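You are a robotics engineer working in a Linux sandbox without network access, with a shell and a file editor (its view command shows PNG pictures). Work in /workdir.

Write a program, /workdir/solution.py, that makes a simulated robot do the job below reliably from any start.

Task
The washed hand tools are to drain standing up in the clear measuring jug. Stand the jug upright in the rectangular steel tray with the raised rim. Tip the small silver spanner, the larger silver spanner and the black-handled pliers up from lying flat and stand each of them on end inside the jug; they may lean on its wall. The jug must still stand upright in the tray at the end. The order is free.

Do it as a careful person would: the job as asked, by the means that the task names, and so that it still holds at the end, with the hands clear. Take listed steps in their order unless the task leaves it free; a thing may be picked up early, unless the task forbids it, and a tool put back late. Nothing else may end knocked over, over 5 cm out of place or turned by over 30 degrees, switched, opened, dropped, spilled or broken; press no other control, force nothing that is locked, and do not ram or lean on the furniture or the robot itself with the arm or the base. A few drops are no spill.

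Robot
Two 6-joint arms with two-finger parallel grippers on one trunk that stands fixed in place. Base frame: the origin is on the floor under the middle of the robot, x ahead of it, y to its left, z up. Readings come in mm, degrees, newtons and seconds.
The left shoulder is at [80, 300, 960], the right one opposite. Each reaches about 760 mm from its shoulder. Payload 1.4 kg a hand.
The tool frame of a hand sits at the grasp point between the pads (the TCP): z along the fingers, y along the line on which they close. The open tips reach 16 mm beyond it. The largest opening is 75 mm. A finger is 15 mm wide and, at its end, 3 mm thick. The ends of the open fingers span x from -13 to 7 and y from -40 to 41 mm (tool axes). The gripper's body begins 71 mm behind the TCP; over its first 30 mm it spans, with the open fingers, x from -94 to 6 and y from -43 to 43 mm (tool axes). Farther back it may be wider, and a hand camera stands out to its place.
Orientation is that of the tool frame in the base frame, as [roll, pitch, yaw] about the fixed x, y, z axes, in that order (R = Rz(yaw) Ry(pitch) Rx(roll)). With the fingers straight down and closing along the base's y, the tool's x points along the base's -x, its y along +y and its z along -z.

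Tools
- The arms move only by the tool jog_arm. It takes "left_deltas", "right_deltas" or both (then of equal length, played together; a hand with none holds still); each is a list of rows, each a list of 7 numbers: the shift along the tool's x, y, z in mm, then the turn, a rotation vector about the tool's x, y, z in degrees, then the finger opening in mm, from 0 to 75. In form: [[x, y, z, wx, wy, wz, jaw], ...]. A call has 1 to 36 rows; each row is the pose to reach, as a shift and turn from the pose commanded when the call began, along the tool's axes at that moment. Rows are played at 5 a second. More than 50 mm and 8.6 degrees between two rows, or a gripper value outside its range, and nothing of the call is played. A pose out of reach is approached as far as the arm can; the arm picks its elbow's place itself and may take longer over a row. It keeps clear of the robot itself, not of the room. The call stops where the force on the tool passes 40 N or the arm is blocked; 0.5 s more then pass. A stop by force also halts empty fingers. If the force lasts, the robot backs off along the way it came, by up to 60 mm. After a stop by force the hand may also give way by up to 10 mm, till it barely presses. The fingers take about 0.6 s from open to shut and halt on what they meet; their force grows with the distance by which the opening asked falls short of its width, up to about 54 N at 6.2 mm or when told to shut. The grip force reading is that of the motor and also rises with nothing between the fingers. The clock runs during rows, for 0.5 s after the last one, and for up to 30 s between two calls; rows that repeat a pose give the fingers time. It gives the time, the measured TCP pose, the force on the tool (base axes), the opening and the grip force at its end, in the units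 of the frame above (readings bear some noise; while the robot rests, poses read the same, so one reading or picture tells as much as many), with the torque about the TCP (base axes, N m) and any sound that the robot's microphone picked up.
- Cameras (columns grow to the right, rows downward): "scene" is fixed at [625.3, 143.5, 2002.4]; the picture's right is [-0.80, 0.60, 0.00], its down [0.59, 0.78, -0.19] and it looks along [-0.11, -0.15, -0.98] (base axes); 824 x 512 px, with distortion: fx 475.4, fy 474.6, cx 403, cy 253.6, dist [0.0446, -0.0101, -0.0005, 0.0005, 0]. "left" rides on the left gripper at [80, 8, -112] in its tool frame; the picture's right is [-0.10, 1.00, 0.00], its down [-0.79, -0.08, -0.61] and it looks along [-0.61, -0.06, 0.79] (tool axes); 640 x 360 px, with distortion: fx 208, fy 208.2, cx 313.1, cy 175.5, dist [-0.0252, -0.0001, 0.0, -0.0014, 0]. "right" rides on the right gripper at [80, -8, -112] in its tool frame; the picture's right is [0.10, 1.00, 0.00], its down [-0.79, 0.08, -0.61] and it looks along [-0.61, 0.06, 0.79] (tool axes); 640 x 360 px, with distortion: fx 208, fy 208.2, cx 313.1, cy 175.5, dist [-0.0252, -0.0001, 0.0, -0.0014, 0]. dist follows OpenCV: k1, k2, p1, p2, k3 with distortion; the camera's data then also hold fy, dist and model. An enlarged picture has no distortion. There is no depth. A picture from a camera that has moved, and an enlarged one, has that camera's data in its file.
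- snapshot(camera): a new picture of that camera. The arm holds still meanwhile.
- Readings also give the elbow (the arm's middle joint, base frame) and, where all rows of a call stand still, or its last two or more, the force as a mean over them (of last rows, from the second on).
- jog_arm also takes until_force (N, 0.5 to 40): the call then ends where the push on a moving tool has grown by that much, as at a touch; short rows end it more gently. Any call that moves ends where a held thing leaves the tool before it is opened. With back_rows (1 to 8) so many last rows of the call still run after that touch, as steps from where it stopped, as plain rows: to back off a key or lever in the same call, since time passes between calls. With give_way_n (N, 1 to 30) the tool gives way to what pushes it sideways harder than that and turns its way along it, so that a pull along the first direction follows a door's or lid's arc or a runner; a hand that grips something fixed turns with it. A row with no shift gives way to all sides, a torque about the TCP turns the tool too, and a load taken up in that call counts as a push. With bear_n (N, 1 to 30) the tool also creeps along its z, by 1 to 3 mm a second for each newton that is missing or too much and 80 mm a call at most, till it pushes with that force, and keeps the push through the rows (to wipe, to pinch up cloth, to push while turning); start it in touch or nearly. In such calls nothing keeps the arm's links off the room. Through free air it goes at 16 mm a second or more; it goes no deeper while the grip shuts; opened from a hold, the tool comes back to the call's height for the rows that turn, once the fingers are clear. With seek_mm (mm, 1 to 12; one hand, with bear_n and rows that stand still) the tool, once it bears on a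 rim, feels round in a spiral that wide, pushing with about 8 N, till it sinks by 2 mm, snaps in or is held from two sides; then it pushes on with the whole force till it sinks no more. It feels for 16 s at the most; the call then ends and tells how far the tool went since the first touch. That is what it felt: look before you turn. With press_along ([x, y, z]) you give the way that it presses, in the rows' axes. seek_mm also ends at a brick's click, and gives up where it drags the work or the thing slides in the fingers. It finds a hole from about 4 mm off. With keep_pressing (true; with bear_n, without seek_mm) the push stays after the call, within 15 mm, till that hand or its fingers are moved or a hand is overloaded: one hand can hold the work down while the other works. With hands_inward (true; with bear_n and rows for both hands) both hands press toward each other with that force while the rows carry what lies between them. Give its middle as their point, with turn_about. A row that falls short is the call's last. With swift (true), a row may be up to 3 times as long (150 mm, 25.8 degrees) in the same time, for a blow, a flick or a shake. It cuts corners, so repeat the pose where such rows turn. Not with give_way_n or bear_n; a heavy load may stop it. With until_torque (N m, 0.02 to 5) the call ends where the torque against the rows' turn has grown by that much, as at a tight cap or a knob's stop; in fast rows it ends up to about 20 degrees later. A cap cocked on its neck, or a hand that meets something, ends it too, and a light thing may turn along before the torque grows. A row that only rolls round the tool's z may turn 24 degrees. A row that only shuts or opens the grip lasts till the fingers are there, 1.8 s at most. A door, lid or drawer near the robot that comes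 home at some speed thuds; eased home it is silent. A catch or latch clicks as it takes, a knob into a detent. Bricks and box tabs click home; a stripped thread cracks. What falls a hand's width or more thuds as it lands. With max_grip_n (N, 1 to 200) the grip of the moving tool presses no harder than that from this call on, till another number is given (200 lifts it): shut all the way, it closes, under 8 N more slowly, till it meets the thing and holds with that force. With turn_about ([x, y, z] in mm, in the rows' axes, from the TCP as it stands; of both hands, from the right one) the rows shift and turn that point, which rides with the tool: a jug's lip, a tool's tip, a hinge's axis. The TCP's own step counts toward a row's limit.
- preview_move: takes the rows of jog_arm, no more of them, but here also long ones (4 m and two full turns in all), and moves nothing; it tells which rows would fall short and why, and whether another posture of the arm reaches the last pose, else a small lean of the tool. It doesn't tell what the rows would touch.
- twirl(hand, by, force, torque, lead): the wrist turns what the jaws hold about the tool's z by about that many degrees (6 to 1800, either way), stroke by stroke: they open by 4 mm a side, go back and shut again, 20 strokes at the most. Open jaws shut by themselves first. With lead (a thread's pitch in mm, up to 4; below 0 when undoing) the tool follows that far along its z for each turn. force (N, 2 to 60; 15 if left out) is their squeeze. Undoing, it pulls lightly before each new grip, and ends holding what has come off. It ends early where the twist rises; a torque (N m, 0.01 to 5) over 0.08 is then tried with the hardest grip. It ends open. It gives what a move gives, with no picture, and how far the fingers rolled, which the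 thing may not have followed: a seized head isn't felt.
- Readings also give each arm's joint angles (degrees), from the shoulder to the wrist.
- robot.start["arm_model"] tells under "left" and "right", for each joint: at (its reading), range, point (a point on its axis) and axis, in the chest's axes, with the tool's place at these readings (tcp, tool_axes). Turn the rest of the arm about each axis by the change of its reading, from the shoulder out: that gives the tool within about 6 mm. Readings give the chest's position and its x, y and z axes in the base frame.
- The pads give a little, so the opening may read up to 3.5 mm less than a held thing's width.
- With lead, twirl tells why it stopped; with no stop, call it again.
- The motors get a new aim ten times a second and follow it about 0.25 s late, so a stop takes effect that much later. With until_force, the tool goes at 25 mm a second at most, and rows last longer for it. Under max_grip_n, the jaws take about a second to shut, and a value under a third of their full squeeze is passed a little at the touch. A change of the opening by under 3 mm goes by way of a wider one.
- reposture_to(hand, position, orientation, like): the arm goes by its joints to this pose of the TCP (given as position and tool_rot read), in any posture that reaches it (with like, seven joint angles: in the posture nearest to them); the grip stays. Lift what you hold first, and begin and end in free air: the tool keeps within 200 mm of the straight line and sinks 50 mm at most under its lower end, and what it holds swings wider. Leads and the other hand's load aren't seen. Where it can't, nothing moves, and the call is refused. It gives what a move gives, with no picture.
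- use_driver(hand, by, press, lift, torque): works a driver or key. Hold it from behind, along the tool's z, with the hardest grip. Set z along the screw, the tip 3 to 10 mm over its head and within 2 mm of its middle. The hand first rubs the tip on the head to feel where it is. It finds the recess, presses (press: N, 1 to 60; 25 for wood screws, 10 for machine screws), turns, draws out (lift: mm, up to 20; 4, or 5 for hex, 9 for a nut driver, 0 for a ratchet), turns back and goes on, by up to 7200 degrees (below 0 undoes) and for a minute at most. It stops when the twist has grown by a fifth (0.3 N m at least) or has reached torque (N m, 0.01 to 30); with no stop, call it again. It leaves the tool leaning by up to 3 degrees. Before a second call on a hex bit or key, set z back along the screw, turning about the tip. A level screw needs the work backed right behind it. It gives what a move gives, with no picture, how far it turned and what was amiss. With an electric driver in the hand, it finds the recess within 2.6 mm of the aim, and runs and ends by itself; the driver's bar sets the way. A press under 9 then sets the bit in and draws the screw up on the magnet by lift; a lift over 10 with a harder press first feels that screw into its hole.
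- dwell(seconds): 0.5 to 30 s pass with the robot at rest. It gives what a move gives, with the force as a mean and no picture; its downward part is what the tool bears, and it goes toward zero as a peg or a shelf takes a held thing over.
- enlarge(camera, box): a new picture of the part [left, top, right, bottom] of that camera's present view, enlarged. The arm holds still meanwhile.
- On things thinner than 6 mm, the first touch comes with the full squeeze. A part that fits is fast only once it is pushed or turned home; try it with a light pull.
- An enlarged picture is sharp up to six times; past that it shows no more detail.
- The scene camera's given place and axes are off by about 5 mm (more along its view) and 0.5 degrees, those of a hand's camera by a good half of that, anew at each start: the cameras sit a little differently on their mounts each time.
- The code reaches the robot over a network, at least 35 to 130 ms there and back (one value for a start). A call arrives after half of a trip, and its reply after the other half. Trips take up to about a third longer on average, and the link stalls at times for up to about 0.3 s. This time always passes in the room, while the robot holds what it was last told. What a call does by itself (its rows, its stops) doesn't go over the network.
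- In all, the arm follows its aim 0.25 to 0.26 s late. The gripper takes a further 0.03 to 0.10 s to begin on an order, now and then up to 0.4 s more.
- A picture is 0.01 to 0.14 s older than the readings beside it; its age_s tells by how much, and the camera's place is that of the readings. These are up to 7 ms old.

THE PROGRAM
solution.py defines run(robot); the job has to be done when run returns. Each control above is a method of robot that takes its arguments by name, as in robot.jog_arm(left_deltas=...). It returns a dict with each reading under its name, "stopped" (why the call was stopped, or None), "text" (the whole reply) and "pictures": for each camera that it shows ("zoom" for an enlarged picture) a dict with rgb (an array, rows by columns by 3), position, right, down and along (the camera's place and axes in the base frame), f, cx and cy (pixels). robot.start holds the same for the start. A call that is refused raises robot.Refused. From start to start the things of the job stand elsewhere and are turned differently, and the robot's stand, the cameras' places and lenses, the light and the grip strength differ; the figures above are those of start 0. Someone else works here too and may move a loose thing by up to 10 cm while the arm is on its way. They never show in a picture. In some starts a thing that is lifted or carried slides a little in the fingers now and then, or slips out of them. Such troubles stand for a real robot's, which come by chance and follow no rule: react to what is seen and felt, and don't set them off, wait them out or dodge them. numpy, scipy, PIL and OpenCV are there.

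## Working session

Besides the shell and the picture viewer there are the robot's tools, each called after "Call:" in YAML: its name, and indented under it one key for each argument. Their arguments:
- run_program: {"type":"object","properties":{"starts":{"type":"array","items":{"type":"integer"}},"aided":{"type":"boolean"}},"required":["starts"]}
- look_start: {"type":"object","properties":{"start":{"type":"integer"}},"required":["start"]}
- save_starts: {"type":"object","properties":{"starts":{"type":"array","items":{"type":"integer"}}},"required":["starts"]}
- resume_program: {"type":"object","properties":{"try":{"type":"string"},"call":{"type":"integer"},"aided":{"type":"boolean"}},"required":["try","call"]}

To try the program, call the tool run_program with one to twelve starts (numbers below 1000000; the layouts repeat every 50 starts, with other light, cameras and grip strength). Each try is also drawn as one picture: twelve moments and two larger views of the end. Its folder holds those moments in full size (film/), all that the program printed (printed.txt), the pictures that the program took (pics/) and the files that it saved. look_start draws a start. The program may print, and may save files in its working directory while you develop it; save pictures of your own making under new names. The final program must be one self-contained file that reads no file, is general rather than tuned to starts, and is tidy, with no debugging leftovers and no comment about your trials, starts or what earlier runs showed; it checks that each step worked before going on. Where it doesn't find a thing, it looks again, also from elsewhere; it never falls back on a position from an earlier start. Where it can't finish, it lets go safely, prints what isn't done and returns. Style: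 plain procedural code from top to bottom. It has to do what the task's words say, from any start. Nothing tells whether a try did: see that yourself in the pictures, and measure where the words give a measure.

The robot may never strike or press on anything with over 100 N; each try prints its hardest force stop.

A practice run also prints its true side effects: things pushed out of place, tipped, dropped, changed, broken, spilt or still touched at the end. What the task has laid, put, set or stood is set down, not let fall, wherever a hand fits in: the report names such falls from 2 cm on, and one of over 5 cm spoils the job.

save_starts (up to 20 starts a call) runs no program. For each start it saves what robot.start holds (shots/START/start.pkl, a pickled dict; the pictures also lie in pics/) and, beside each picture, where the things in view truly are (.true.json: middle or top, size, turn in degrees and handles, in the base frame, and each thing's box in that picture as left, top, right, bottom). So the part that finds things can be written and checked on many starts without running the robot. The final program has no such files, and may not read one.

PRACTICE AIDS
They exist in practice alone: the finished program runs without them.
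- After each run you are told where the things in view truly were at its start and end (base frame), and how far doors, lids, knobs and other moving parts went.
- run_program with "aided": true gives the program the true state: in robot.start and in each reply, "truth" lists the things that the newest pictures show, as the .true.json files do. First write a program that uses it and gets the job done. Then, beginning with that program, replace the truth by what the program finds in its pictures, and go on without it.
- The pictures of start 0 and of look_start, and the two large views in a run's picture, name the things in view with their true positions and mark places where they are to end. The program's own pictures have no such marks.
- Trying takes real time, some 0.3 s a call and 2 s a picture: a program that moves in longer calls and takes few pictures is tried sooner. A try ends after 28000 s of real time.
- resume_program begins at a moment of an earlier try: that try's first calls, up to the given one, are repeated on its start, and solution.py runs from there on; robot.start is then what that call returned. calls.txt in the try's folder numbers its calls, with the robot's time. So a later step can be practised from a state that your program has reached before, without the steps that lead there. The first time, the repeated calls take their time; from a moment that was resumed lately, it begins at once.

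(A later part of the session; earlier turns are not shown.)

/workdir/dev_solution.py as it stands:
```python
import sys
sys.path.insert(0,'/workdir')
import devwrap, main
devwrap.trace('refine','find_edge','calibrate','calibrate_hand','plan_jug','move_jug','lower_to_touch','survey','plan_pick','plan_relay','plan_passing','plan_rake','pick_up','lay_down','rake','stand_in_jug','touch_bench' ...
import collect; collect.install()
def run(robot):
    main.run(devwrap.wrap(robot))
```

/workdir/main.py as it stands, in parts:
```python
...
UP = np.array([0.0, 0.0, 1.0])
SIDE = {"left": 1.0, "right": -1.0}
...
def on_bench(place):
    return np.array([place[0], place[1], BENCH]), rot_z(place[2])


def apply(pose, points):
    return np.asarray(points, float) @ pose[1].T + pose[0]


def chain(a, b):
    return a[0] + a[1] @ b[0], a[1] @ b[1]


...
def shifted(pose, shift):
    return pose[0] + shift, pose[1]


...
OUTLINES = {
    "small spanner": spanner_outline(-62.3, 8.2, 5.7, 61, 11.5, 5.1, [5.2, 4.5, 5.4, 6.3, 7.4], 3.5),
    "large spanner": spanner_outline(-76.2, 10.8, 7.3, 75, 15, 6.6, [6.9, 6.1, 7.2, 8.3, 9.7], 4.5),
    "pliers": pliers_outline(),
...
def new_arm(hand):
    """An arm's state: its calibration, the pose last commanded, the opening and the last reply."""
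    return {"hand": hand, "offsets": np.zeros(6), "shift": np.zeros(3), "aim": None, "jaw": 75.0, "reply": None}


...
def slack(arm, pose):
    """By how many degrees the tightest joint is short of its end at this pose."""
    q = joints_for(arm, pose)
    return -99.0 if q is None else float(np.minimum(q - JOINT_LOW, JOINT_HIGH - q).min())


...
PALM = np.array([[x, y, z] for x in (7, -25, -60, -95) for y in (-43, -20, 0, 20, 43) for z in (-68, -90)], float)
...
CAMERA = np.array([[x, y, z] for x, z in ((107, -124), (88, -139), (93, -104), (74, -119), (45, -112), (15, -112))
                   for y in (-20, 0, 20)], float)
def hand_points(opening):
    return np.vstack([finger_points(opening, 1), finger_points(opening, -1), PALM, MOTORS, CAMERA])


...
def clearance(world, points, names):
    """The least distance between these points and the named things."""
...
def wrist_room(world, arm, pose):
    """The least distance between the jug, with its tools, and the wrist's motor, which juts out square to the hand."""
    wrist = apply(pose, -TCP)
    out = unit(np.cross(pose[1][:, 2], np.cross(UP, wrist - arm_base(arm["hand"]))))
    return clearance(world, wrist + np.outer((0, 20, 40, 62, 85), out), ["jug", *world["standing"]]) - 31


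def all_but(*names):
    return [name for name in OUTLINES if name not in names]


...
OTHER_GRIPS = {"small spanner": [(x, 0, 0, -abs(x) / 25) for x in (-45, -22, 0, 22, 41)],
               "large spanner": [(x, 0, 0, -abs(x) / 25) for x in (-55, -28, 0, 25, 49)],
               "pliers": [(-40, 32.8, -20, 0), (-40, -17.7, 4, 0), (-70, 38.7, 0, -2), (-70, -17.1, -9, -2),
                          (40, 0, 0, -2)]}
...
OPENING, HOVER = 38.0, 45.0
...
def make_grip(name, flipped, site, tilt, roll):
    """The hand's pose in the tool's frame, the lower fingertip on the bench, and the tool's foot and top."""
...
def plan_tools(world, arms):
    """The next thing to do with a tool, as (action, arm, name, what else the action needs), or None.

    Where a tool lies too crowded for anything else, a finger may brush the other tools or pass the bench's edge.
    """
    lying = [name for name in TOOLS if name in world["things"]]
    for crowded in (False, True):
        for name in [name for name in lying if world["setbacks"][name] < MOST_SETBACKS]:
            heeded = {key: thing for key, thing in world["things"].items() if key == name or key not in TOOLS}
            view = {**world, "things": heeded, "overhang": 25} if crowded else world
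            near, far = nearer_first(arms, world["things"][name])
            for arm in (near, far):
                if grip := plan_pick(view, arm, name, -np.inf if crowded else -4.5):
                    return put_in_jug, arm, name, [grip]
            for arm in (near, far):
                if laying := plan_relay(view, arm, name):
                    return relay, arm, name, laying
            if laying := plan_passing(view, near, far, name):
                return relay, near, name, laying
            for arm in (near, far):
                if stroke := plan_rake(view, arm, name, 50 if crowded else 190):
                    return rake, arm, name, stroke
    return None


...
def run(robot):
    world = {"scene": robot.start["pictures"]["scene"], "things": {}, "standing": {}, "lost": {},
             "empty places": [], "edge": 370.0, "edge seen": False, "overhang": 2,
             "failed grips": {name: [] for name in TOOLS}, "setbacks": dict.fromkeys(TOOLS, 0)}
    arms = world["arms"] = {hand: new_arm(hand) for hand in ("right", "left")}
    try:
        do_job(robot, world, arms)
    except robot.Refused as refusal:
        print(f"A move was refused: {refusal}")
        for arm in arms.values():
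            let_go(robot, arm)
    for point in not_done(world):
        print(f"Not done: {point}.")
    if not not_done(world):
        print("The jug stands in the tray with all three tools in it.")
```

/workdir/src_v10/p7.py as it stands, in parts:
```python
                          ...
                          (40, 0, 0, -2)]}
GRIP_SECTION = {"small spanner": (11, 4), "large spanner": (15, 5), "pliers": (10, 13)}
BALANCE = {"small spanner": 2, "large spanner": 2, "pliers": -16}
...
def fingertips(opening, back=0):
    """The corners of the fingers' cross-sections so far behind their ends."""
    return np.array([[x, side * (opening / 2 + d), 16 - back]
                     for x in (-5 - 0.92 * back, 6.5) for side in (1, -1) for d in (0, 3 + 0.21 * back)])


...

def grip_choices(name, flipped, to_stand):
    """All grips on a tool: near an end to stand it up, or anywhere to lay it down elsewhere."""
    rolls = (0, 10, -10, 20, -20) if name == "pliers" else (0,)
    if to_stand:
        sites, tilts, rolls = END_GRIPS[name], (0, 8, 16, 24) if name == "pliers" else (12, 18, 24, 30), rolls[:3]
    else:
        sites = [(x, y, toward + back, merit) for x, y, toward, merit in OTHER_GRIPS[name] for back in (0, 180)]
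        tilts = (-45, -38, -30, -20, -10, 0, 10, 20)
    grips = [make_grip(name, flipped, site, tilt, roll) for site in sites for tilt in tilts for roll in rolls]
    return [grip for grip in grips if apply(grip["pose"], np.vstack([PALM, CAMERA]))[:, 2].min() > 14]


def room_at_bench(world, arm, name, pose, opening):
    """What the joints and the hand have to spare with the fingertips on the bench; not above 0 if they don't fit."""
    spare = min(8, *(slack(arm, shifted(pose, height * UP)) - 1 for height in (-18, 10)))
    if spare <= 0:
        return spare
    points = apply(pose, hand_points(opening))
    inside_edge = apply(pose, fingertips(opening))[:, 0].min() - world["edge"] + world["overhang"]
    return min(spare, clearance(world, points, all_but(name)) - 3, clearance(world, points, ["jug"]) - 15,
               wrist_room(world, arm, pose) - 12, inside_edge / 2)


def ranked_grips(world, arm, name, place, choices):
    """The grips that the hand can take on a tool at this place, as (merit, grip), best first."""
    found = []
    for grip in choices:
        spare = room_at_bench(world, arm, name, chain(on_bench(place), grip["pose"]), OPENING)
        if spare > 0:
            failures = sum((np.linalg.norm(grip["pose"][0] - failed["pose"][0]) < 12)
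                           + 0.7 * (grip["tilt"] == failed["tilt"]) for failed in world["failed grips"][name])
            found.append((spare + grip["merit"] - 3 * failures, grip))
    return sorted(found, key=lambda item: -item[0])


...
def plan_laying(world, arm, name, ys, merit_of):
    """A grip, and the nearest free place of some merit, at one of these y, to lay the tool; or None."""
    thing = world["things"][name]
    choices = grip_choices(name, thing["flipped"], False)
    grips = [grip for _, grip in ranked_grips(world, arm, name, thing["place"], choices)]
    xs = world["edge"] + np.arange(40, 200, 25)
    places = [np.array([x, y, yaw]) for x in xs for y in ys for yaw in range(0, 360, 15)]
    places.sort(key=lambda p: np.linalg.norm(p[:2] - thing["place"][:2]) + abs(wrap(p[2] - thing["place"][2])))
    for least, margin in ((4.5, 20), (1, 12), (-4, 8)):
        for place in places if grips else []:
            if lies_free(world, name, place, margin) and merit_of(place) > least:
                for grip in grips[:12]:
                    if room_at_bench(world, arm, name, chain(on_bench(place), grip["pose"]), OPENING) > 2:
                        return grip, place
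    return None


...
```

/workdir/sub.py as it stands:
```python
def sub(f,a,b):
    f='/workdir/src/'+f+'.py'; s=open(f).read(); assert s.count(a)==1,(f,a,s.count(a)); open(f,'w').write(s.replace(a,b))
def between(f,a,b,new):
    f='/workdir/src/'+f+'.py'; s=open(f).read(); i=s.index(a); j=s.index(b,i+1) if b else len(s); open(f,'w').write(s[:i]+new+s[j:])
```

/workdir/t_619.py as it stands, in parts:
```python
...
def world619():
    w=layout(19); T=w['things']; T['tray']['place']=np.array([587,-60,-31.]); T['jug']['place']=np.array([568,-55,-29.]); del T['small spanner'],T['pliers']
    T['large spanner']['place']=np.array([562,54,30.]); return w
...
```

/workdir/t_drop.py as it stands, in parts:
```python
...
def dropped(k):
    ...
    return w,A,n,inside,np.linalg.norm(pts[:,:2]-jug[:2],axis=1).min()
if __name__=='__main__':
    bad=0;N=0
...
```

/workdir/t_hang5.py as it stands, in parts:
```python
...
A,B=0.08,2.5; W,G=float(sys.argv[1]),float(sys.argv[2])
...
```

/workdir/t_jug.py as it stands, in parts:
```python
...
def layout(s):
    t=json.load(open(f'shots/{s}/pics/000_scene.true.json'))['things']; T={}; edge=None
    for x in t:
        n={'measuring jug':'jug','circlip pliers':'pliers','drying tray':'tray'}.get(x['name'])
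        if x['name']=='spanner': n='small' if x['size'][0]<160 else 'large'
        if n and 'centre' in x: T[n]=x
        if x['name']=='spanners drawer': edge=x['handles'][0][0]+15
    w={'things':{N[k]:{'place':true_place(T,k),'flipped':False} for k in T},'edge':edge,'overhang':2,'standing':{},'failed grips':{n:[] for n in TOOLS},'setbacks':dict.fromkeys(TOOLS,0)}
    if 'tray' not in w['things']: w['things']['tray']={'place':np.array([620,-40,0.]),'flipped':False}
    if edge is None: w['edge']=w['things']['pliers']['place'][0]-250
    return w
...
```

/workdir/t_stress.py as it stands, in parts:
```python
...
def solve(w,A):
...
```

```bash
cd /workdir; cat > t_drop2.py <<'EOF'
from t_drop import *
from t_619 import world619
import main
def report(w,A,n,sites,tilts=(-45,-38,-30,-20,-10,0,10,20),op=OPENING):
    res=[]
    for h,a in A.items():
        for x,y,t in sites:
          for back in (0,180):
            for tilt in tilts:
                g=make_grip(n,False,(x,y,t+back,0),tilt,0)
                if apply(g['pose'],np.vstack([PALM,CAMERA]))[:,2].min()<=14: continue
                pose=chain(on_bench(w['things'][n]['place']),g['pose']); s=min(slack(a,shifted(pose,z*UP))-1 for z in (-18,10))
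                if s<=0: continue
                pts=apply(pose,hand_points(op))
                r=(s,clearance(w,pts,['tray'])-3,clearance(w,pts,['jug'])-15,wrist_room(w,a,pose)-12)
                res.append((min(r),np.round(r).astype(int).tolist(),h[0],x,t+back,tilt))
    return max(res,key=lambda r:r[0])[1:] if res else None
if __name__=='__main__':
  for k in (619,1,2,7,10,13,18,21,24,28,30,34,39,40,42,45,46,48,51,54,57,58):
    if k==619: w=world619(); A={h:new_arm(h) for h in SIDE}; n='large spanner'
    else: w,A,n,_,_=dropped(k)
    base=[s[:3] for s in OTHER_GRIPS[n]]
    e={'small spanner':[-62,61],'large spanner':[-76,75],'pliers':[70]}[n]
    ends=base+[(x,0,0) for x in e]
    ang=ends+[(x,y,t+d) for x,y,t in ends for d in (-25,25)]+[(e[0],0,d) for d in (50,-50,75,-75)]
    print(k,n[:2],report(w,A,n,base),report(w,A,n,ends),report(w,A,n,ang),sep=' | ',flush=True)
EOF
python t_drop2.py
```

```text
619 | la | ([8, -3, -10, -12], 'l', -55, 0, 20) | ([10, -5, -6, 9], 'l', -76, 0, 20) | ([25, 15, 28, 36], 'l', 75, 155, -45)
1 | la | ([17, -6, -10, 50], 'l', -55, 0, 20) | ([63, -5, -8, 47], 'r', 75, 0, -45) | ([6, -4, -3, 32], 'l', -76, -25, 10)
2 | pl | ([21, 2, -14, 35], 'l', 40, 0, -45) | ([18, -5, -13, 45], 'l', 70, 0, -38) | ([0, -3, -8, 80], 'l', 70, -25, -45)
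7 | la | ([55, -3, 21, 97], 'l', -55, 180, -45) | ([54, 3, 42, 116], 'l', -76, 180, -45) | ([54, 3, 42, 116], 'l', -76, 180, -45)
10 | la | None | ([7, 9, -15, -5], 'l', 75, 0, -45) | ([21, 2, -14, 19], 'l', 25, -25, -45)
13 | la | ([3, -2, -10, 63], 'l', -55, 0, 20) | ([3, -2, -10, 63], 'l', -55, 0, 20) | ([21, -4, 7, 87], 'l', -76, 155, -45)
18 | sm | ([64, -3, 3, 74], 'l', 0, 0, -38) | ([45, 16, 78, 142], 'l', 61, 0, -45) | ([46, 24, 83, 149], 'l', 61, -25, -45)
21 | sm | ([48, 18, -14, -4], 'l', 22, 0, -30) | ([48, 18, -14, -4], 'l', 22, 0, -30) | ([40, -6, -6, 27], 'l', -62, -50, -45)
24 | sm | ([50, -1, -10, 73], 'l', -45, 180, -45) | ([55, 10, 2, 86], 'l', -62, 180, -45) | ([35, 17, 16, 105], 'l', -62, 155, -45)
28 | la | ([55, -6, -12, 64], 'l', 49, 0, -45) | ([63, -6, 6, 83], 'l', 75, 0, -45) | ([41, -1, -1, 73], 'l', 49, -25, -45)
30 | sm | None | None | ([27, -4, -14, 56], 'l', 61, 25, -45)
34 | la | ([58, -1, 0, 83], 'l', 49, 0, -45) | ([52, 12, 22, 102], 'l', 75, 0, -45) | ([51, 17, 33, 120], 'l', 75, -25, -45)
39 | sm | ([34, -4, -14, -13], 'r', -45, 180, -38) | ([34, -4, -14, -13], 'r', -45, 180, -38) | ([25, 12, 11, 14], 'l', 61, 155, -45)
40 | la | ([2, 19, -13, 2], 'l', 49, 180, -38) | ([2, 19, -13, 2], 'l', 49, 180, -38) | ([20, 24, 24, 39], 'l', 49, 155, -30)
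42 | sm | ([14, 9, -15, -9], 'r', -45, 180, -30) | ([14, 9, -15, -9], 'r', -45, 180, -30) | ([7, 1, 13, 18], 'l', 61, 155, -45)
45 | sm | ([9, -1, 6, 4], 'l', 22, 180, 20) | ([9, -1, 6, 4], 'l', 22, 180, 20) | ([9, -1, 6, 4], 'l', 22, 180, 20)
46 | la | ([49, -6, 1, 64], 'l', -55, 180, -38) | ([37, 15, 17, 89], 'l', -76, 180, -45) | ([37, 15, 17, 89], 'l', -76, 180, -45)
48 | sm | ([41, 4, -12, 60], 'l', 41, 0, -45) | ([47, -4, -9, 76], 'l', 61, 0, -45) | ([12, -5, -5, 65], 'l', 61, -25, -38)
51 | sm | ([20, 11, -11, 44], 'l', -22, 0, 20) | ([12, 7, 3, 84], 'l', -62, 180, -45) | ([13, 4, 3, 26], 'l', -62, -25, 0)
54 | sm | ([16, -1, 3, 12], 'l', -22, 0, 0) | ([15, 3, 3, 19], 'l', 61, 180, 0) | ([22, 8, 30, 113], 'l', -62, 205, -45)
57 | sm | ([7, -2, 8, 86], 'l', -45, 180, -30) | ([43, 6, 54, 136], 'l', -62, 180, -45) | ([9, 15, 66, 149], 'l', -62, 155, -45)
58 | la | ([68, 4, -15, 13], 'l', 49, 0, -45) | ([59, 2, -14, 19], 'l', 75, 0, -38) | ([21, 23, 5, 56], 'l', -76, -50, -45)
```

```bash
cd /workdir; cat src/p3.py | sed -n 1,176p
```

```text
# ---------------------------------------------------------------- the arms

JOINT_LOW = np.array([-148.0, -88.0, 30.0, -88.0, 2.0, -118.0])
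JOINT_HIGH = np.array([173.0, 118.0, 175.0, 88.0, 178.0, 118.0])
UPPER_ARM, FOREARM, WRIST, TCP = 264.0, np.array([-60.0, 0, 245.0]), 73.8, np.array([44.0, 0, 166.6])
MAST = np.zeros(3)
PARKED = np.array([-70.0, -15.0, 95.0, 70.0, 90.0, 0.0])


def arm_base(hand):
    return np.array([60.0, 300.0 * SIDE[hand], 960.0])


def forward(hand, q):
    """The pose of the hand at these six joint angles."""
    s = SIDE[hand]
    heading = rot_z(-s * q[0])
    R = rot_y(q[1] + q[2] + q[3])
    wrist = [20, 0, 0] + UPPER_ARM * rot_y(q[1])[:, 2] + rot_y(q[1] + q[2]) @ FOREARM + WRIST * R[:, 2]
    R = heading @ R @ rot_x(-s * (q[4] - 90)) @ rot_z(-s * q[5])
    return arm_base(hand) + heading @ wrist + R @ TCP, R


def backward(hand, pose):
    """The joint angles for a pose of the hand, or None where the arm is too short."""
    s = SIDE[hand]
    wrist = pose[0] - pose[1] @ TCP - arm_base(hand)
    heading = azimuth(wrist)
    M = rot_z(-heading) @ pose[1]
    pitch = np.arctan2(M[0, 2], M[2, 2]) % (2 * np.pi)
    out, up = np.hypot(wrist[0], wrist[1]) - 20 - WRIST * np.sin(pitch), wrist[2] - WRIST * np.cos(pitch)
    span, forearm = np.hypot(out, up), np.hypot(FOREARM[0], FOREARM[2])
    if not 100 < span < UPPER_ARM + forearm:
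        return None
    shoulder = np.arctan2(out, up) - np.arccos((span ** 2 + UPPER_ARM ** 2 - forearm ** 2) / (2 * UPPER_ARM * span))
    elbow = (np.arccos((span ** 2 - UPPER_ARM ** 2 - forearm ** 2) / (2 * UPPER_ARM * forearm))
             + np.arctan2(-FOREARM[0], FOREARM[2]))
    swing, roll = np.pi / 2 + s * np.arcsin(M[1, 2]), -s * np.arctan2(M[1, 0], M[1, 1])
    return np.r_[-s * heading, np.degrees([shoulder, elbow, pitch - shoulder - elbow, swing, roll])]


def new_arm(hand):
    """An arm's state: its calibration, the pose last commanded, the opening and the last reply."""
    return {"hand": hand, "offsets": np.zeros(6), "shift": np.zeros(3), "aim": None, "jaw": 75.0, "reply": None}


def true_pose(arm, q):
    return shifted(forward(arm["hand"], q + arm["offsets"]), arm["shift"])


def joints_for(arm, pose):
    q = backward(arm["hand"], shifted(pose, -arm["shift"]))
    return None if q is None else q - arm["offsets"]


def slack(arm, pose):
    """By how many degrees the tightest joint is short of its end at this pose."""
    q = joints_for(arm, pose)
    return -99.0 if q is None else float(np.minimum(q - JOINT_LOW, JOINT_HIGH - q).min())


def read_joints(arm):
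    return np.delete(np.array(arm["reply"][arm["hand"] + "_joint angles"]), 2)


def hand_pose(arm):
    return true_pose(arm, read_joints(arm))


def finger_points(opening, side):
    sections = [(16, -5, 3), (4, -16, 5), (-8, -27, 8), (-20, -38, 11), (-32, -50, 15), (-48, -70, 20),
                (-60, -100, 25), (-70, -100, 25)]
    return np.array([[x, side * (opening / 2 + d), z] for z, back, thickness in sections
                     for x in np.linspace(6.5, back, int((6.5 - back) / 25) + 2) for d in (0, thickness)])


PALM = np.array([[x, y, z] for x in (7, -25, -60, -95) for y in (-43, -20, 0, 20, 43) for z in (-68, -90)], float)
MOTORS = np.vstack([arc(-44, 0, 31, z)[:-1:7] for z in (-115, -150, -195)])
CAMERA = np.array([[x, y, z] for x, z in ((107, -124), (88, -139), (93, -104), (74, -119), (45, -112), (15, -112))
                   for y in (-20, 0, 20)], float)


def hand_points(opening):
    return np.vstack([finger_points(opening, 1), finger_points(opening, -1), PALM, MOTORS, CAMERA])


def covered(picture, bodies):
    """The mask of the pixels that these convex bodies, each given by points, cover in a picture."""
    mask = np.zeros(picture["rgb"].shape[:2], np.uint8)
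    for points in bodies:
        cv2.fillConvexPoly(mask, cv2.convexHull(project(picture, points).astype(np.int32)), 1)
    return cv2.dilate(mask, np.ones((11, 11), np.uint8)) > 0


def gripper_bodies(opening):
    return [finger_points(opening, 1), finger_points(opening, -1), np.vstack([PALM, MOTORS[:9]])]


def moved_picture(picture, motion):
    """The same picture, its camera's pose changed by a rigid motion."""
    axes = {axis: motion[1] @ picture[axis] for axis in ("right", "down", "along")}
    return {**picture, **axes, "position": apply(motion, picture["position"])}


def hand_view(picture, hand, q, opening):
    """A hand camera's picture with the camera given in the tool frame and the hand masked out."""
    view = moved_picture(picture, inverse(forward(hand, q)))
    return {**view, "q": q, "edges": {}, "hidden": covered(view, gripper_bodies(opening))}


# ---------------------------------------------------------------- calibration of a hand

def straight_lines(view):
    """The picture's straight edges, as normals of their planes of sight (tool axes) and lengths."""
    grey = (255 * (view["rgb"].mean(2) / 255) ** 0.55).astype(np.uint8)
    ends = cv2.createLineSegmentDetector(cv2.LSD_REFINE_STD, 0.8, 0.6, 1.2).detect(grey)[0].reshape(-1, 2, 2)
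    lengths = np.linalg.norm(ends[:, 0] - ends[:, 1], axis=1)
    middles = np.clip(ends.mean(1), 0, np.array(grey.shape[::-1]) - 1).astype(int)
    keep = (lengths > 16) & ~view["hidden"][middles[:, 1], middles[:, 0]]
    lens = np.array([[view["f"], 0, view["cx"]], [0, view["fy"], view["cy"]], [0, 0, 1]])
    flat = cv2.undistortPoints(ends[keep].reshape(-1, 1, 2).astype(float), lens, np.array(view["dist"], float))
    rays = flat.reshape(-1, 2, 2) @ np.array([view["right"], view["down"]]) + view["along"]
    return unit(np.cross(rays[:, 0], rays[:, 1])), lengths[keep]


def calibrate_turn(arm, views, tray_yaw):
    """Joint offsets with which the straight edges run along the room's and the tray's axes."""
    directions = np.hstack([np.eye(3), rot_z(tray_yaw)[:, :2]])
    lines = [straight_lines(view) for view in views]
    lengths = np.concatenate([line[1] for line in lines])
    spread = np.array([[0.8, 0, 0, 0], [0, 0.3, 0, 0], [0, 0.3, 0, 0], [0, 2.4, 0, 0], [0, 0, 2.5, 0], [0, 0, 0, 4.0]])

    def score(x, tolerance):
        normals = np.vstack([line[0] @ forward(arm["hand"], view["q"] + spread @ x)[1].T
                             for view, line in zip(views, lines)])
        miss = np.abs(normals @ directions).min(1) / (0.004 * tolerance + 0.25 / lengths)
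        return np.average(np.exp(-0.5 * miss ** 2), weights=np.minimum(lengths, 100))

    x, fit = best_fit(score, np.ones(4), (5, 2.5, 1), draws=600)
    return spread @ x, fit


def seen_near(view, pose, things):
    """One shape, in the base frame, of all the edges of the things near a hand at this pose."""
    parts = []
    for name, thing in things.items():
        frame = on_bench(thing["place"])
        eye = apply(chain(inverse(frame), pose), view["position"])
        points, tangents, weights = tray_outline(eye) if name == "tray" else shape_of(name, thing["flipped"])
        share = 3 if name == "tray" else 1
        parts.append((apply(frame, points), tangents @ frame[1].T, share * weights / weights.sum()))
    points, tangents, weights = (np.concatenate(part) for part in zip(*parts))
    near = np.linalg.norm(points - pose[0], axis=1) < 350
    return points[near], tangents[near], weights[near]


def calibrate(arm, views, things):
    """Sets the arm's joint offsets and shift so that its views agree with the scene; gives the fit."""
    offsets, turn_fit = calibrate_turn(arm, views, things["tray"]["place"][2])
    shapes = [seen_near(view, forward(arm["hand"], view["q"] + offsets), things) for view in views]

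    def varied(x):
        return {**arm, "shift": x[:3], "offsets": offsets + [x[3], x[4], x[5], x[6] - x[4] - x[5], x[7], x[8]]}

    def score(x, spread):
        trial = varied(np.r_[x, np.zeros(9 - len(x))])
        return np.mean([match(view, shape, inverse(true_pose(trial, view["q"])), spread)
                        for view, shape in zip(views, shapes)])

    shift, _ = best_fit(score, (12, 12, 10), (4, 2, 1), draws=900)
    x, fit = best_fit(lambda x, spread: score(x + np.r_[shift, np.zeros(6)], spread),
                      (5, 5, 3, 0.25, 0.6, 0.6, 0.25, 0.25, 0.25), (2.5, 1))
    arm.update(varied(x + np.r_[shift, np.zeros(6)]))
    return turn_fit, fit
```

```bash
cd /workdir; cat > e2.py <<'EOF'
from sub import *
sub('p7','''GRIP_SECTION =''','''# A spanner's round ends can be gripped askew, where nothing else is left to grip.
LAST_GRIPS = {name: [(x, 0, askew, -2 - abs(askew) / 25) for x in ends for askew in (0, 25, -25, 50, -50)]
              for name, ends in (("small spanner", (-62, 60)), ("large spanner", (-76, 72)), ("pliers", (62,)))}
GRIP_SECTION =''')
sub('p7','''def grip_choices(name, flipped, to_stand):
    """All grips on a tool: near an end to stand it up, or anywhere to lay it down elsewhere."""''','''def grip_choices(name, flipped, to_stand, cramped=False):
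    """All grips on a tool: near an end to stand it up, or anywhere to lay it down elsewhere."""''')
sub('p7','''        sites = [(x, y, toward + back, merit) for x, y, toward, merit in OTHER_GRIPS[name] for back in (0, 180)]
''','''        sites = OTHER_GRIPS[name] + (LAST_GRIPS[name] if cramped else [])
        sites = [(x, y, toward + back, merit) for x, y, toward, merit in sites for back in (0, 180)]
''')
between('p7','''    points = apply(pose, hand_points(opening))
    inside_edge''','''def ranked_grips''','''    points, leeway = apply(pose, hand_points(opening)), world["leeway"]
    between_tips = apply(pose, np.vstack([fingertips(share * opening) for share in (0, 0.35, 0.7, 1)]))
    inside_edge = between_tips[:, 0].min() - world["edge"] + world["overhang"]
    return min(spare, clearance(world, points, all_but(name)) - 3 + leeway / 3, inside_edge / 2,
               clearance(world, points, ["jug"]) - 15 + leeway, wrist_room(world, arm, pose) - 12 + leeway,
               clearance(world, between_tips, ["tray"]) + 1)


''')
sub('p7','''    choices = grip_choices(name, thing["flipped"], False)
    grips =''','''    choices = grip_choices(name, thing["flipped"], False, world["leeway"] > 0)
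    grips =''')
sub('p9','''    Where a tool lies too crowded for anything else, a finger may brush the other tools or pass the bench's edge.
''','''    Where a tool lies too crowded for anything else, a finger may brush the other tools or pass the bench's edge;
    as a last resort the hand comes closer to the jug and the tray's rim.
''')
sub('p9','''    for crowded in (False, True):''','''    for crowded, leeway in ((False, 0), (True, 0), (True, 9)):''')
sub('p9','''"overhang": 25}''','''"overhang": 25, "leeway": leeway}''')
sub('p9','''"overhang": 2,
''','''"overhang": 2, "leeway": 0,
''')
EOF
python e2.py; sed -i "s/'overhang':2,/'overhang':2,'leeway':0,'lost':{},/" t_jug.py; sh build.sh; grep -n "def ranked_grips" -B6 src/p7.py; (timeout 500 python t_drop.py 0 30 > /tmp/d0.txt 2>&1 &) ; timeout 500 python t_drop.py 30 60 > /tmp/d1.txt 2>&1; sleep 15; cat /tmp/d0.txt /tmp/d1.txt; python - <<'EOF'
from t_619 import *
from t_stress import solve
print(solve(world619(),{h:new_arm(h) for h in SIDE}))
EOF
```

```text
67-    inside_edge = between_tips[:, 0].min() - world["edge"] + world["overhang"]
68-    return min(spare, clearance(world, points, all_but(name)) - 3 + leeway / 3, inside_edge / 2,
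69-               clearance(world, points, ["jug"]) - 15 + leeway, wrist_room(world, arm, pose) - 12 + leeway,
70-               clearance(world, between_tips, ["tray"]) + 1)
71-
72-
73:def ranked_grips(world, arm, name, place, choices):
1 la in0.8 gap63 [ -67.   18. -108.] jug [496.  74.] False FAIL 3s
10 la in0.3 gap74 [  46.  125. -150.] jug [619.  25.] False FAIL 2s
13 la in0.9 gap64 [-62.  34.  62.] jug [504.  66.] False FAIL 3s
21 sm in0.7 gap58 [ 33.  62. 177.] jug [497.  69.] False FAIL 3s
28 la in0.8 gap64 [ 33.  65. 139.] jug [570. -15.] False FAIL 2s
failed 5 of 30
30 sm in1.0 gap57 [ 53.  34. 113.] jug [605.  13.] False FAIL 2s
31 la in0.9 gap60 [-51.  69.  76.] jug [475.  -6.] False FAIL 3s
48 sm in1.0 gap66 [ 43.  58. 131.] jug [565. -18.] False FAIL 2s
51 sm in0.5 gap78 [ -71.   48. -110.] jug [473.  -3.] False FAIL 3s
failed 4 of 30
(True, ['l:lay(131)', 'l'])
```

```bash
cd /workdir; (timeout 550 python t_stress.py 0 60 > /tmp/s0.txt 2>&1 &) ; timeout 550 python t_stress.py 60 130 > /tmp/s1.txt 2>&1; sleep 5; cat /tmp/s0.txt /tmp/s1.txt | cut -c1-200; awk 'length>120' main.py
```

```text
0  True sx-51a24C0 l p:lay(29) pb10 2s
1  True sx48a30C0 l:lay(30) l pb-10 3s
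2  True s:lay(5) sx-49a18C0 l pb-10 2s
3  True s:lay(89) sx63a12C0 l:rake75(80) l p:rake0(54) p:lay(58) pb-10 5s
4  True sx47a24C0 l:lay(24) l pb-10 2s
5  True s:lay(30) sx-52a30C0 l pb-10 2s
6  True s:lay(15) sx48a30C0 l p:lay(87) p 4s
7  True sx-51a24C0 l p:lay(73) pb-10 2s
8  True sx-51a24C0 l:rake0(60) l p:rake0(100) pb10 2s
9  True s:rake75(70) sx-51a24C0 l:rake0(27) l p:rake0(100) pb10 3s
10  True sx-49a18C0 l:rake75(140) l p:rake0(46) pb-10 2s
11  True sx-51a24C0 l:lay(25) l pb10 2s
12  True sx48a30C0 l:lay(93) l p:lay(41) pb10 3s
13  True s:lay(9) sx48a30C0 l p:lay(95) p 3s
14  True s:lay(8) sx48a30C0 l p:lay(64) pb-10 3s
15  True sx-51a24C0 l:lay(6) l p:lay(18) pb10 2s
16  True sx-51a24C0 l p:lay(29) pb10 2s
17  True sx-51a24C0 l pb10 1s
18  True sx48a30C0 l:lay(33) l p:lay(79) p 2s
19  True s:lay(44) sx-51a24C0 l p:rake0(32) p:lay(51) pb-10 2s
23 tr True Rs:lay(490) Rsx47a24C0 l:rake75(90) l:lay(209) Rl:lay(525) Rl p:rake0(62) pb-10 15s
79 tr True s:lay(252) Rs:lay(210) Rsx63a12C0 l:lay(138) Rl:lay(251) Rl p:rake0(70) p:lay(103) pb10 24s
129 no jug plan ('tray', array([ 537.5, -317.5,  -68. ]), array([679.9,  72.8,  91.2]))
```

```bash
cd /workdir; cp dev_solution.py solution.py; cat devwrap.py | head -60; cat hi.py
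```

```text
"""dev logging around main's functions"""
import sys,time,pickle,builtins,functools
sys.path.insert(0,'/workdir')
import numpy as np, main
np.set_printoptions(precision=1,suppress=True,linewidth=220)
def log(*a):
    with open('log.txt','a') as f: builtins.print(*a,file=f)
def short(x,d=0):
    if isinstance(x,(float,np.floating)): return f'{x:.2f}'
    if isinstance(x,np.ndarray): return str(x).replace('  ',' ') if x.size<=7 else '.'
    if isinstance(x,dict):
        if 'rgb' in x: return 'pic'
        if 'things' in x: return ''
        if 'hand' in x: return x['hand']
        if 'tilt' in x: return f"grip(a{x['tilt']} b{x['roll']} {x['pose'][0]})"
        return '{'+','.join(f'{k}:{short(v)}' for k,v in x.items())+'}'
    if isinstance(x,(tuple,list)): return '('+','.join(short(v) for v in x[:6])+')' if len(x)<7 else '..'
    if isinstance(x,(str,int,bool,np.bool_,np.integer)) or x is None: return str(x)
    return ''
def trace(*names):
    for n in names:
        if not hasattr(main,n): continue
        def w(*a,_f=getattr(main,n),_n=n,**k):
            t=time.process_time(); r=_f(*a,**k)
            if _n=='calibrate': log('CAL',a[0]['hand'],a[0]['offsets'],a[0]['shift'],short(r)); return r
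            log(f'{_n}({" ".join(filter(None,map(short,a)))[:150]}) -> {short(r)[:260]} [{time.process_time()-t:.1f}s]'); return r
        setattr(main,n,w)
def truth(r):
    o={}
    for x in r.get('truth',[]):
        n={'measuring jug':'jug','circlip pliers':'pliers','drying tray':'tray'}.get(x['name'])
        if x['name']=='spanner': n='small' if max(x['size'])<160 else 'large'
        if n and 'centre' in x: o[n]=x
    return o
def tshort(r): return ' '.join(f"{k}{[int(v) for v in x['centre']]}y{x['yaw']:.0f}t{x['tilt']}z{int(x['foot_top_z'][0])}".replace(' ','') for k,x in truth(r).items())
class Robot:
    def __init__(s,r,keep=False): s.r=r; s.start=r.start; s.Refused=r.Refused; s.n=0; s.arms={}; s.pics=[]; s.keep=keep
    def __getattr__(s,name):
        f=getattr(s.r,name)
        def w(**k):
            r=f(**k); s.n+=1; s.last=r
            if name=='jog_arm':
                h='left' if 'left_deltas' in k else 'right'; rows=k[h+'_deltas']; e=''
                a=s.arms.get(h)
                if a and a['aim'] is not None:
                    row=np.array(rows[-1]); p,R=main.chain(main.forward(h,a['aim']),(row[:3],main.turn(row[3:6])))
                    pm,Rm=np.array(r[h+'_position']),main.Rotation.from_euler('xyz',r[h+'_tool_rot'],degrees=True).as_matrix(); e=f"err {pm-p} {main.turn_vector(Rm@R.T)} at {main.hand_pose({**a,'reply':r})[0]}".replace('  ',' ')
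                log(f"  #{s.n} t{r['clock']} {h[0]} n{len(rows)} {e} F{r[h+'_force']} w{r[h+'_grip_width']}/{rows[-1][6]:.0f} g{r[h+'_gripper_force']}",r['stopped'] or '',*[(kk,v) for kk,v in r.items() if 'reach' in kk or 'sound' in kk or 'hear' in kk])
            elif name in('snapshot','enlarge'):
                log(f'  #{s.n} {name} {k.get("camera")}',tshort(r))
            else: log(f'  #{s.n} {name}',r['stopped'] or '')
            return r
        return w
def wrap(robot):
    R=Robot(robot); f=main.new_arm
    def na(h): R.arms[h]=f(h); return R.arms[h]
    main.new_arm=na
    return R
def inhand():
    f=main.stand_in_jug; g=main.lower_into_jug; S={}
import sys,re
# hi.py run : high level trace
for run in sys.argv[1:]:
    print('==',run); n=0; last=''
    for l in open(f'runs/{run}/log.txt').read().split('\n'):
        m=re.match(r'  #(\d+)',l)
        if m:
            n=int(m.group(1))
            if 'enlarge' in l: last=l
            if 'stopped' in l: print(n,l[l.index('stopped'):][:90])
            continue
        k=l.split('(')[0].split(' ')[0]
        if k in('refine','survey','lower_to_touch','touch_bench','calibrate_hand','plan_jug','look_around','find_edge','','best_find','carry_jug'): continue
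        if l.split('->')[-1].strip().startswith('None') and k not in('put_in_jug','rake','lay_down','move_jug'): continue
        l=re.sub(r'\[\d+\.\ds\]','',l); l=re.sub(r'\[ +','[',l); l=re.sub(' +',' ',l).replace(' spanner','').replace('left ','').replace('flipped:False,','').replace('flipped:True,','F,')
        if k in('put_in_jug','rake','lay_down','move_jug','stand_in_jug','pick_up','lower_into_jug','change_in_jug'): l=k+' ->'+l.split('->')[1]
        if k=='seen_from_hand': l=re.sub(r',fit:.*?\}','',l).replace('seen_from_hand','hover')
        print(n,l[:130])
    print(' '.join(w for w in last.split()[3:] if not w.startswith('tray')))
```

Call:
run_program:
  starts: [616]
  aided: true

```text
start 616: the program ran to its end; ended at 903 s after 647 calls; force stops 0; side effects: none; picture: runs/065_start616/film.png
truly, at the start (base frame, mm): measuring jug middle [559.0, -272.0, 972.0], turned 176.0 degrees; drying tray top [480.0, 45.0, 901.0], turned -153.0 degrees; spanner middle [384.0, 437.0, 903.0], turned 84.0 degrees; oil jug top [574.0, -273.0, 904.0], turned 176.0 degrees; spanner middle [470.0, 373.0, 904.0], turned -84.0 degrees; circlip pliers middle [561.0, 455.0, 905.0], turned -95.0 degrees; steel tongs middle [466.0, -636.0, 908.0], turned -90.0 degrees; pliers handle middle [533.0, 476.0, 906.0], turned to -0.0 degrees (shut 0.0, open 14.0); drying tray middle [480.0, 45.0, 909.0], turned -153.0 degrees; neutral switch middle [689.0, 154.0, 910.0], turned -135.0 degrees; spanners drawer middle [510.0, -300.0, 740.0], slid to 0.0 (shut 0.0, open 400.0); pump drive gear middle [711.0, 204.0, 907.0], turned -96.0 degrees; pump ring gear middle [716.0, 204.0, 907.0], turned -95.0 degrees; breather middle [692.0, 133.0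, 907.0], turned 37.0 degrees; washer middle [690.0, 112.0, 901.0], turned -90.0 degrees
truly, at the end (base frame, mm): measuring jug middle [471.0, 34.0, 976.0], turned -89.0 degrees; drying tray top [480.0, 45.0, 901.0], turned -153.0 degrees; spanner middle [496.0, 60.0, 975.0], turned -177.0 degrees; spanner middle [470.0, 34.0, 983.0], turned -32.0 degrees; circlip pliers middle [481.0, 54.0, 986.0], turned 171.0 degrees; steel tongs middle [466.0, -636.0, 908.0], turned -90.0 degrees; inspection cover middle [450.0, 760.0, 904.0], turned -90.0 degrees
truly, parts that move: pliers handle turns from 0 (shut) to 14 (open) degrees: -0 at the start, -0 to 2.8 on the way, -0 at the end; spanners drawer slides from 0 (shut) to 400 (open) mm: 0 at the start, 0 to 0 on the way, 0 at the end; bolted input shaft turns from 0 (shut) to 360 (open) degrees: 0 at the start, 0 to 0 on the way, 0 at the end; bolt shank slides from 0 (shut) to 63 (open) mm: 0 at the start, 0 to 0 on the way, 0 at the end; inner mounting bolt turns from 0 (shut) to 14283 (open) degrees: 0 at the start, 0 to 0 on the way, 0 at the end; heater dial turns from 0 (shut) to 90 (open) degrees: 0 at the start, 0 to 0 on the way, 0 at the end; bolt shank slides from 0 (shut) to 42 (open) mm: 0 at the start, 0 to 0 on the way, 0 at the end; outer mounting bolt turns from 0 (shut) to 9474 (open) degrees: 0 at the start, 0 to 0 on the way, 0 at the end
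Looking again: the small spanner slipped out of the fingers.
Looking again: the jug is no longer where it was seen.
The jug stands in the tray with all three tools in it.
```

```bash
cd /workdir; python hi.py 065_start616; grep -E "^(best_find|look_around|survey)" runs/065_start616/log.txt | cut -c1-200 | head -50
```

```text
== 065_start616
25 CAL right [0.2 -0. -0.3 -2. 0.8 -0.7] [-4.5 3.6 -0.7] (0.44,0.70)
43 CAL [-0.2 -0.3 -0.6 -2.6 -1. -0.8] [-5.6 0.1 -1.1] (0.43,0.61)
45 still_there(right jug) -> True 
51 still_there(right tray) -> True 
62 move_jug -> None 
105 plan_pick(small -4.50) -> grip(a24 b0 [-50.7 0. 16.7]) 
111 WATCH [411. -179.1 1121.6]
114 hover(small {place:[389.3 435.5 83.9] ([383.9 385. 916.7],.)) -> (0.47,([387.9 394.3 916.7],.)) 
124 stopped in row 11 (left hand): the held thing left the tool; the commanded pose is now the
124 pick_up -> the small slipped out of the fingers 
124 put_in_jug -> the small slipped out of the fingers 
171 plan_pick(small -4.50) -> grip(a24 b0 [-50.7 0. 16.7]) 
177 WATCH [412.2 -179.1 1119.8]
180 hover(small {place:[383.3 437.1 82.7] ([376.8 386.8 916.7],.)) -> (0.53,([380.1 388.1 916.7],.)) 
194 still_there(jug) -> True 
195 SIDE small fit 0.33 turn [2.8 0. 1.3] foot moved 0 tilt plan 97 est 97 true 98 [-6. -0.2 -0.6]
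212 lower_into_jug -> 2.54 
232 change_in_jug -> 618.20 
232 put_in_jug -> None 
274 plan_pick(large -4.50) -> grip(a18 b0 [53.3 -0. 16.8]) 
279 WATCH [323.1 -34.9 1179.5]
282 hover(large {place:[475. 373.4 276.4] ([481. 320.4 916.8],.)) -> (0.73,([481.2 320.7 916.8],.)) 
295 still_there(jug) -> False 
308 lay_down -> None 
308 stand_in_jug -> the jug is no longer where it was seen 
327 put_in_jug -> the jug is no longer where it was seen 
368 plan_pick(large -4.50) -> grip(a12 b0 [51.9 -0. 16.7]) 
373 WATCH [287.1 -139. 1142.7]
376 hover(large {place:[473.6 374.5 276. ] ([479. 322.9 916.7],.)) -> (0.74,([479.6 322.2 916.7],.)) 
389 still_there(jug) -> True 
390 SIDE large fit 0.30 turn [-0.7 -0. -0.1] foot moved 0 tilt plan 80 est 80 true 79 [-3.9 1.5 3.7]
409 lower_into_jug -> -5.85 
428 change_in_jug -> 2566.95 
428 put_in_jug -> None 
473 plan_relay(pliers) -> (grip(a10 b-10 [-37.4 -19.5 17.8]),[524. 460. 285.]) 
476 hover(pliers {place:[547.2 454.4 265.4] ([530.8 493.3 917.8],.)) -> (0.53,([531.8 492.8 917.8],.)) 
502 lay_down -> None 
550 plan_pick(pliers -4.50) -> grip(a8 b10 [-64.1 -19.8 17.7]) 
556 WATCH [417.9 -181.6 1119. ]
558 hover(pliers {place:[527.1 462.1 287.7] ([488.7 517.1 917.7],.)) -> (0.56,([491.3 511.7 917.7],.)) 
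574 still_there(jug) -> True 
575 SIDE pliers fit 0.49 turn [6.1 1.6 0.8] foot moved 7 tilt plan 77 est 75 true 79 [5.2 -3.5 -0.5]
590 lower_into_jug -> 16.83 
592 SIDE pliers fit 0.55 turn [4.1 15.2 0.1] foot moved 41 tilt plan 77 est 62 true 66 [3. -0. -1.2]
594 still_there(jug) -> True 
595 SIDE pliers fit 0.36 turn [-1.6 13.3 -0.1] foot moved 34 tilt plan 81 est 68 true 69 [-2.6 2.9 -0. ]
610 lower_into_jug -> 18.70 
630 change_in_jug -> 5153.93 
630 put_in_jug -> None 
jug[471,34,976]y-89t0z904 small[496,60,975]y-177t71z906 large[470,34,983]y-32t58z906 pliers[481,54,986]y171t63z900
best_find(tray (pic,pic,pic,pic) {18.0:.}) -> {place:[488.3 44.1 27.2],flipped:False,fit:0.94,doubts:0} [0.6s]
best_find(jug (pic,pic,pic,pic) {18.0:.,4.0:.,142.0:.}) -> {place:[ 583.1 -273.6 175.8],flipped:False,fit:0.65,doubts:0} [0.8s]
best_find(large spanner (pic,pic,pic,pic) {18.0:.,4.0:.,142.0:.}) -> {place:[475. 373.6 276.3],flipped:False,fit:0.82,doubts:0} [0.8s]
best_find(small spanner (pic,pic,pic,pic) {18.0:.,4.0:.,142.0:.}) -> {place:[389.5 435.  83.8],flipped:False,fit:0.84,doubts:0} [0.7s]
best_find(pliers (pic,pic,pic,pic) {18.0:.,4.0:.,142.0:.}) -> {place:[547.2 454.3 265.2],flipped:False,fit:0.75,doubts:0} [0.8s]
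survey() -> None [3.9s]
look_around({right:right,left:left}) -> None [0.0s]
survey() -> None [0.3s]
survey() -> None [0.3s]
best_find(jug (pic,pic,pic,pic) {4.0:.,142.0:.}) -> None [0.7s]
survey() -> None [1.0s]
best_find(jug (pic) {4.0:.,142.0:.}) -> None [0.6s]
best_find(jug (pic) {4.0:.,142.0:.}) -> None [0.5s]
best_find(jug (pic) {4.0:.,142.0:.}) -> {place:[478.4 51.6 269.1],flipped:False,fit:0.32,doubts:0} [0.6s]
best_find(jug (pic) {4.0:.,142.0:.}) -> {place:[478.  48.9 267.6],flipped:False,fit:0.40,doubts:0} [0.7s]
best_find(jug (pic) {4.0:.,142.0:.}) -> None [0.6s]
best_find(jug (pic) {4.0:.,142.0:.}) -> {place:[483.3 45.9 274.8],flipped:False,fit:0.39,doubts:0} [0.5s]
best_find(jug (pic) {4.0:.,142.0:.}) -> None [0.5s]
best_find(jug (pic) {4.0:.,142.0:.}) -> None [0.4s]
best_find(jug (pic) {4.0:.,142.0:.}) -> None [0.7s]
best_find(jug (pic) {4.0:.,142.0:.}) -> {place:[490.  39. 149.1],flipped:False,fit:0.31,doubts:0} [0.7s]
best_find(jug (pic) {4.0:.,142.0:.}) -> None [0.6s]
best_find(jug (pic) {4.0:.,142.0:.}) -> None [0.7s]
look_around({right:right,left:left}) -> None [7.4s]
best_find(jug (pic,pic,pic,pic) {4.0:.,142.0:.}) -> None [0.8s]
survey() -> None [1.4s]
best_find(jug (pic) {4.0:.,142.0:.}) -> None [0.5s]
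best_find(jug (pic) {4.0:.,142.0:.}) -> None [0.5s]
best_find(jug (pic) {4.0:.,142.0:.}) -> {place:[478.8 52.2 267.6],flipped:False,fit:0.31,doubts:0} [0.6s]
best_find(jug (pic) {4.0:.,142.0:.}) -> {place:[478.4 49.5 267.8],flipped:False,fit:0.40,doubts:0} [0.6s]
best_find(jug (pic) {4.0:.,142.0:.}) -> None [0.7s]
best_find(jug (pic) {4.0:.,142.0:.}) -> {place:[483.  46.7 268.6],flipped:False,fit:0.39,doubts:0} [0.6s]
best_find(jug (pic) {4.0:.,142.0:.}) -> None [0.4s]
best_find(jug (pic) {4.0:.,142.0:.}) -> None [0.4s]
best_find(jug (pic) {4.0:.,142.0:.}) -> None [0.6s]
best_find(jug (pic) {4.0:.,142.0:.}) -> {place:[487.7 40.1 73. ],flipped:False,fit:0.33,doubts:0} [0.5s]
best_find(jug (pic) {4.0:.,142.0:.}) -> None [0.5s]
best_find(jug (pic) {4.0:.,142.0:.}) -> None [0.6s]
look_around({right:right,left:left}) -> None [6.9s]
best_find(small spanner (pic) {4.0:.}) -> None [1.5s]
best_find(jug (pic,pic,pic,pic) {4.0:.,142.0:.}) -> None [1.0s]
survey() -> None [1.2s]
best_find(jug (pic) {4.0:.,142.0:.}) -> None [0.5s]
best_find(jug (pic) {4.0:.,142.0:.}) -> None [0.4s]
best_find(jug (pic) {4.0:.,142.0:.}) -> None [0.4s]
best_find(jug (pic) {4.0:.,142.0:.}) -> {place:[479.5 51.5 268.1],flipped:False,fit:0.33,doubts:0} [0.5s]
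best_find(jug (pic) {4.0:.,142.0:.}) -> None [0.4s]
best_find(jug (pic) {4.0:.,142.0:.}) -> {place:[482.6 44.6 267.8],flipped:False,fit:0.36,doubts:0} [0.6s]
best_find(jug (pic) {4.0:.,142.0:.}) -> None [0.4s]
best_find(jug (pic) {4.0:.,142.0:.}) -> None [0.5s]
```

View /workdir/runs/065_start616/film.png

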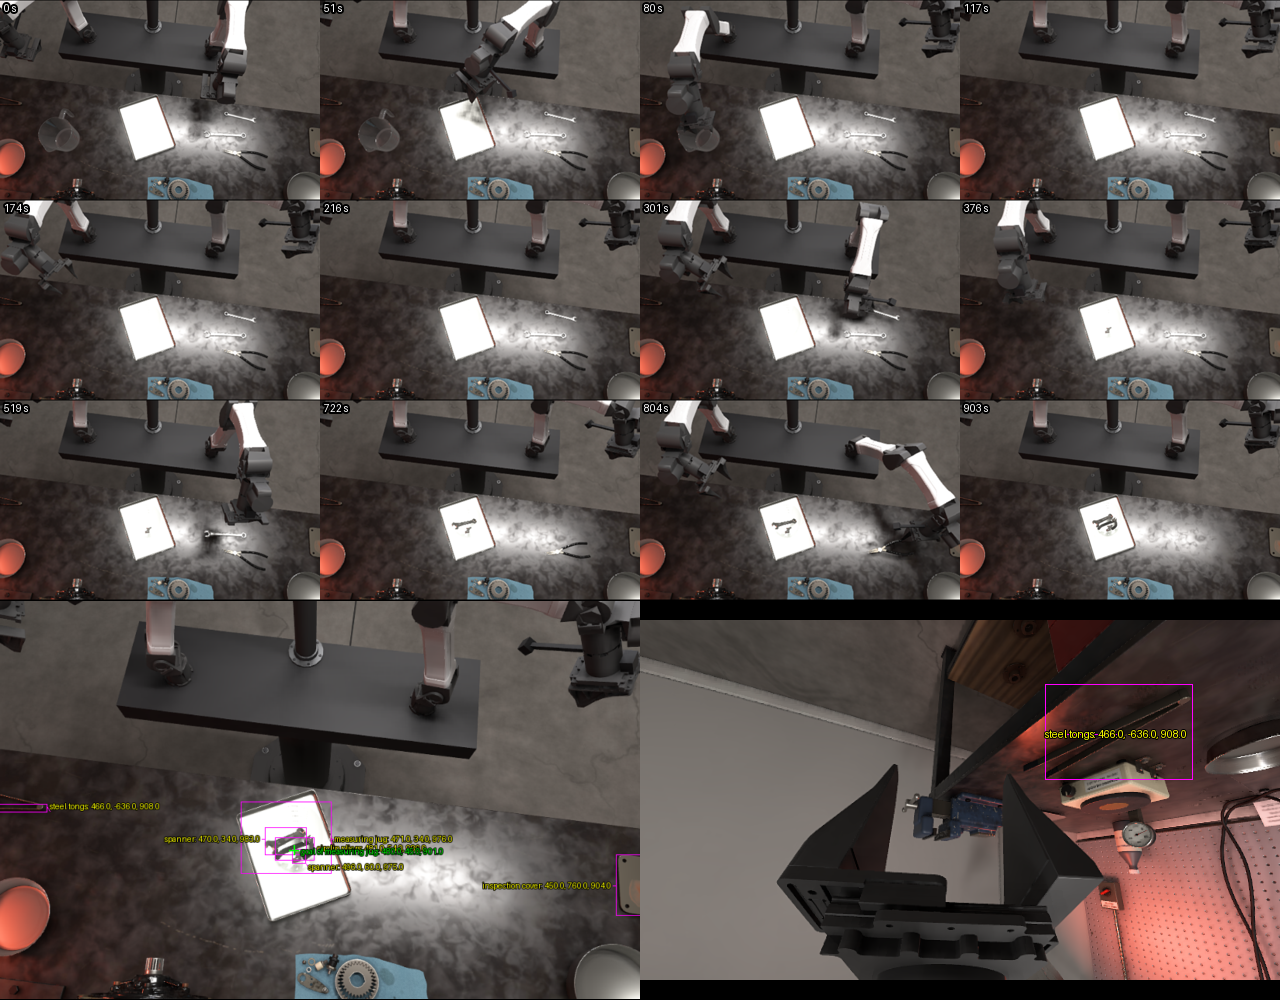

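```bash
cd /workdir; ls runs/065_start616/pics | grep -E "_(left|right).png" | head -40 | tr '\n' ' '; cat mont.py
```

```text
000_left.png 000_right.png 016_right.png 019_right.png 021_right.png 032_left.png 034_left.png 037_left.png 039_left.png 044_left.png 095_right.png 097_right.png 100_right.png 102_right.png 104_right.png 107_right.png 112_left.png 114_left.png 116_left.png 118_left.png 121_left.png 123_left.png 133_right.png 137_left.png 171_right.png 173_right.png 176_right.png 178_right.png 180_right.png 182_right.png 187_left.png 189_left.png 191_left.png 193_left.png 196_left.png 198_left.png 207_right.png 211_left.png 227_right.png 283_right.png import sys,glob
from PIL import Image, ImageDraw
run=sys.argv[1]; W=int(sys.argv[2]); cols=int(sys.argv[3]); nums=sys.argv[4:]
ims=[]
for n in nums:
    f=glob.glob(f'runs/{run}/pics/{int(n):03d}_*.png')[0]
    im=Image.open(f).convert('RGB'); im=im.resize((W,int(W*0.62))); ImageDraw.Draw(im).text((4,4),f.split('/')[-1],fill=(255,0,255)); ims.append(im)
H=int(W*0.62)
out=Image.new('RGB',(W*cols,H*((len(ims)+cols-1)//cols)))
for i,im in enumerate(ims): out.paste(im,(W*(i%cols),H*(i//cols)))
out.save('pics/mont.png')
```

```bash
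cd /workdir; python mont.py 065_start616 420 3 19 100 102 107 114 116 118 121 123
```

```text
(no output)
```

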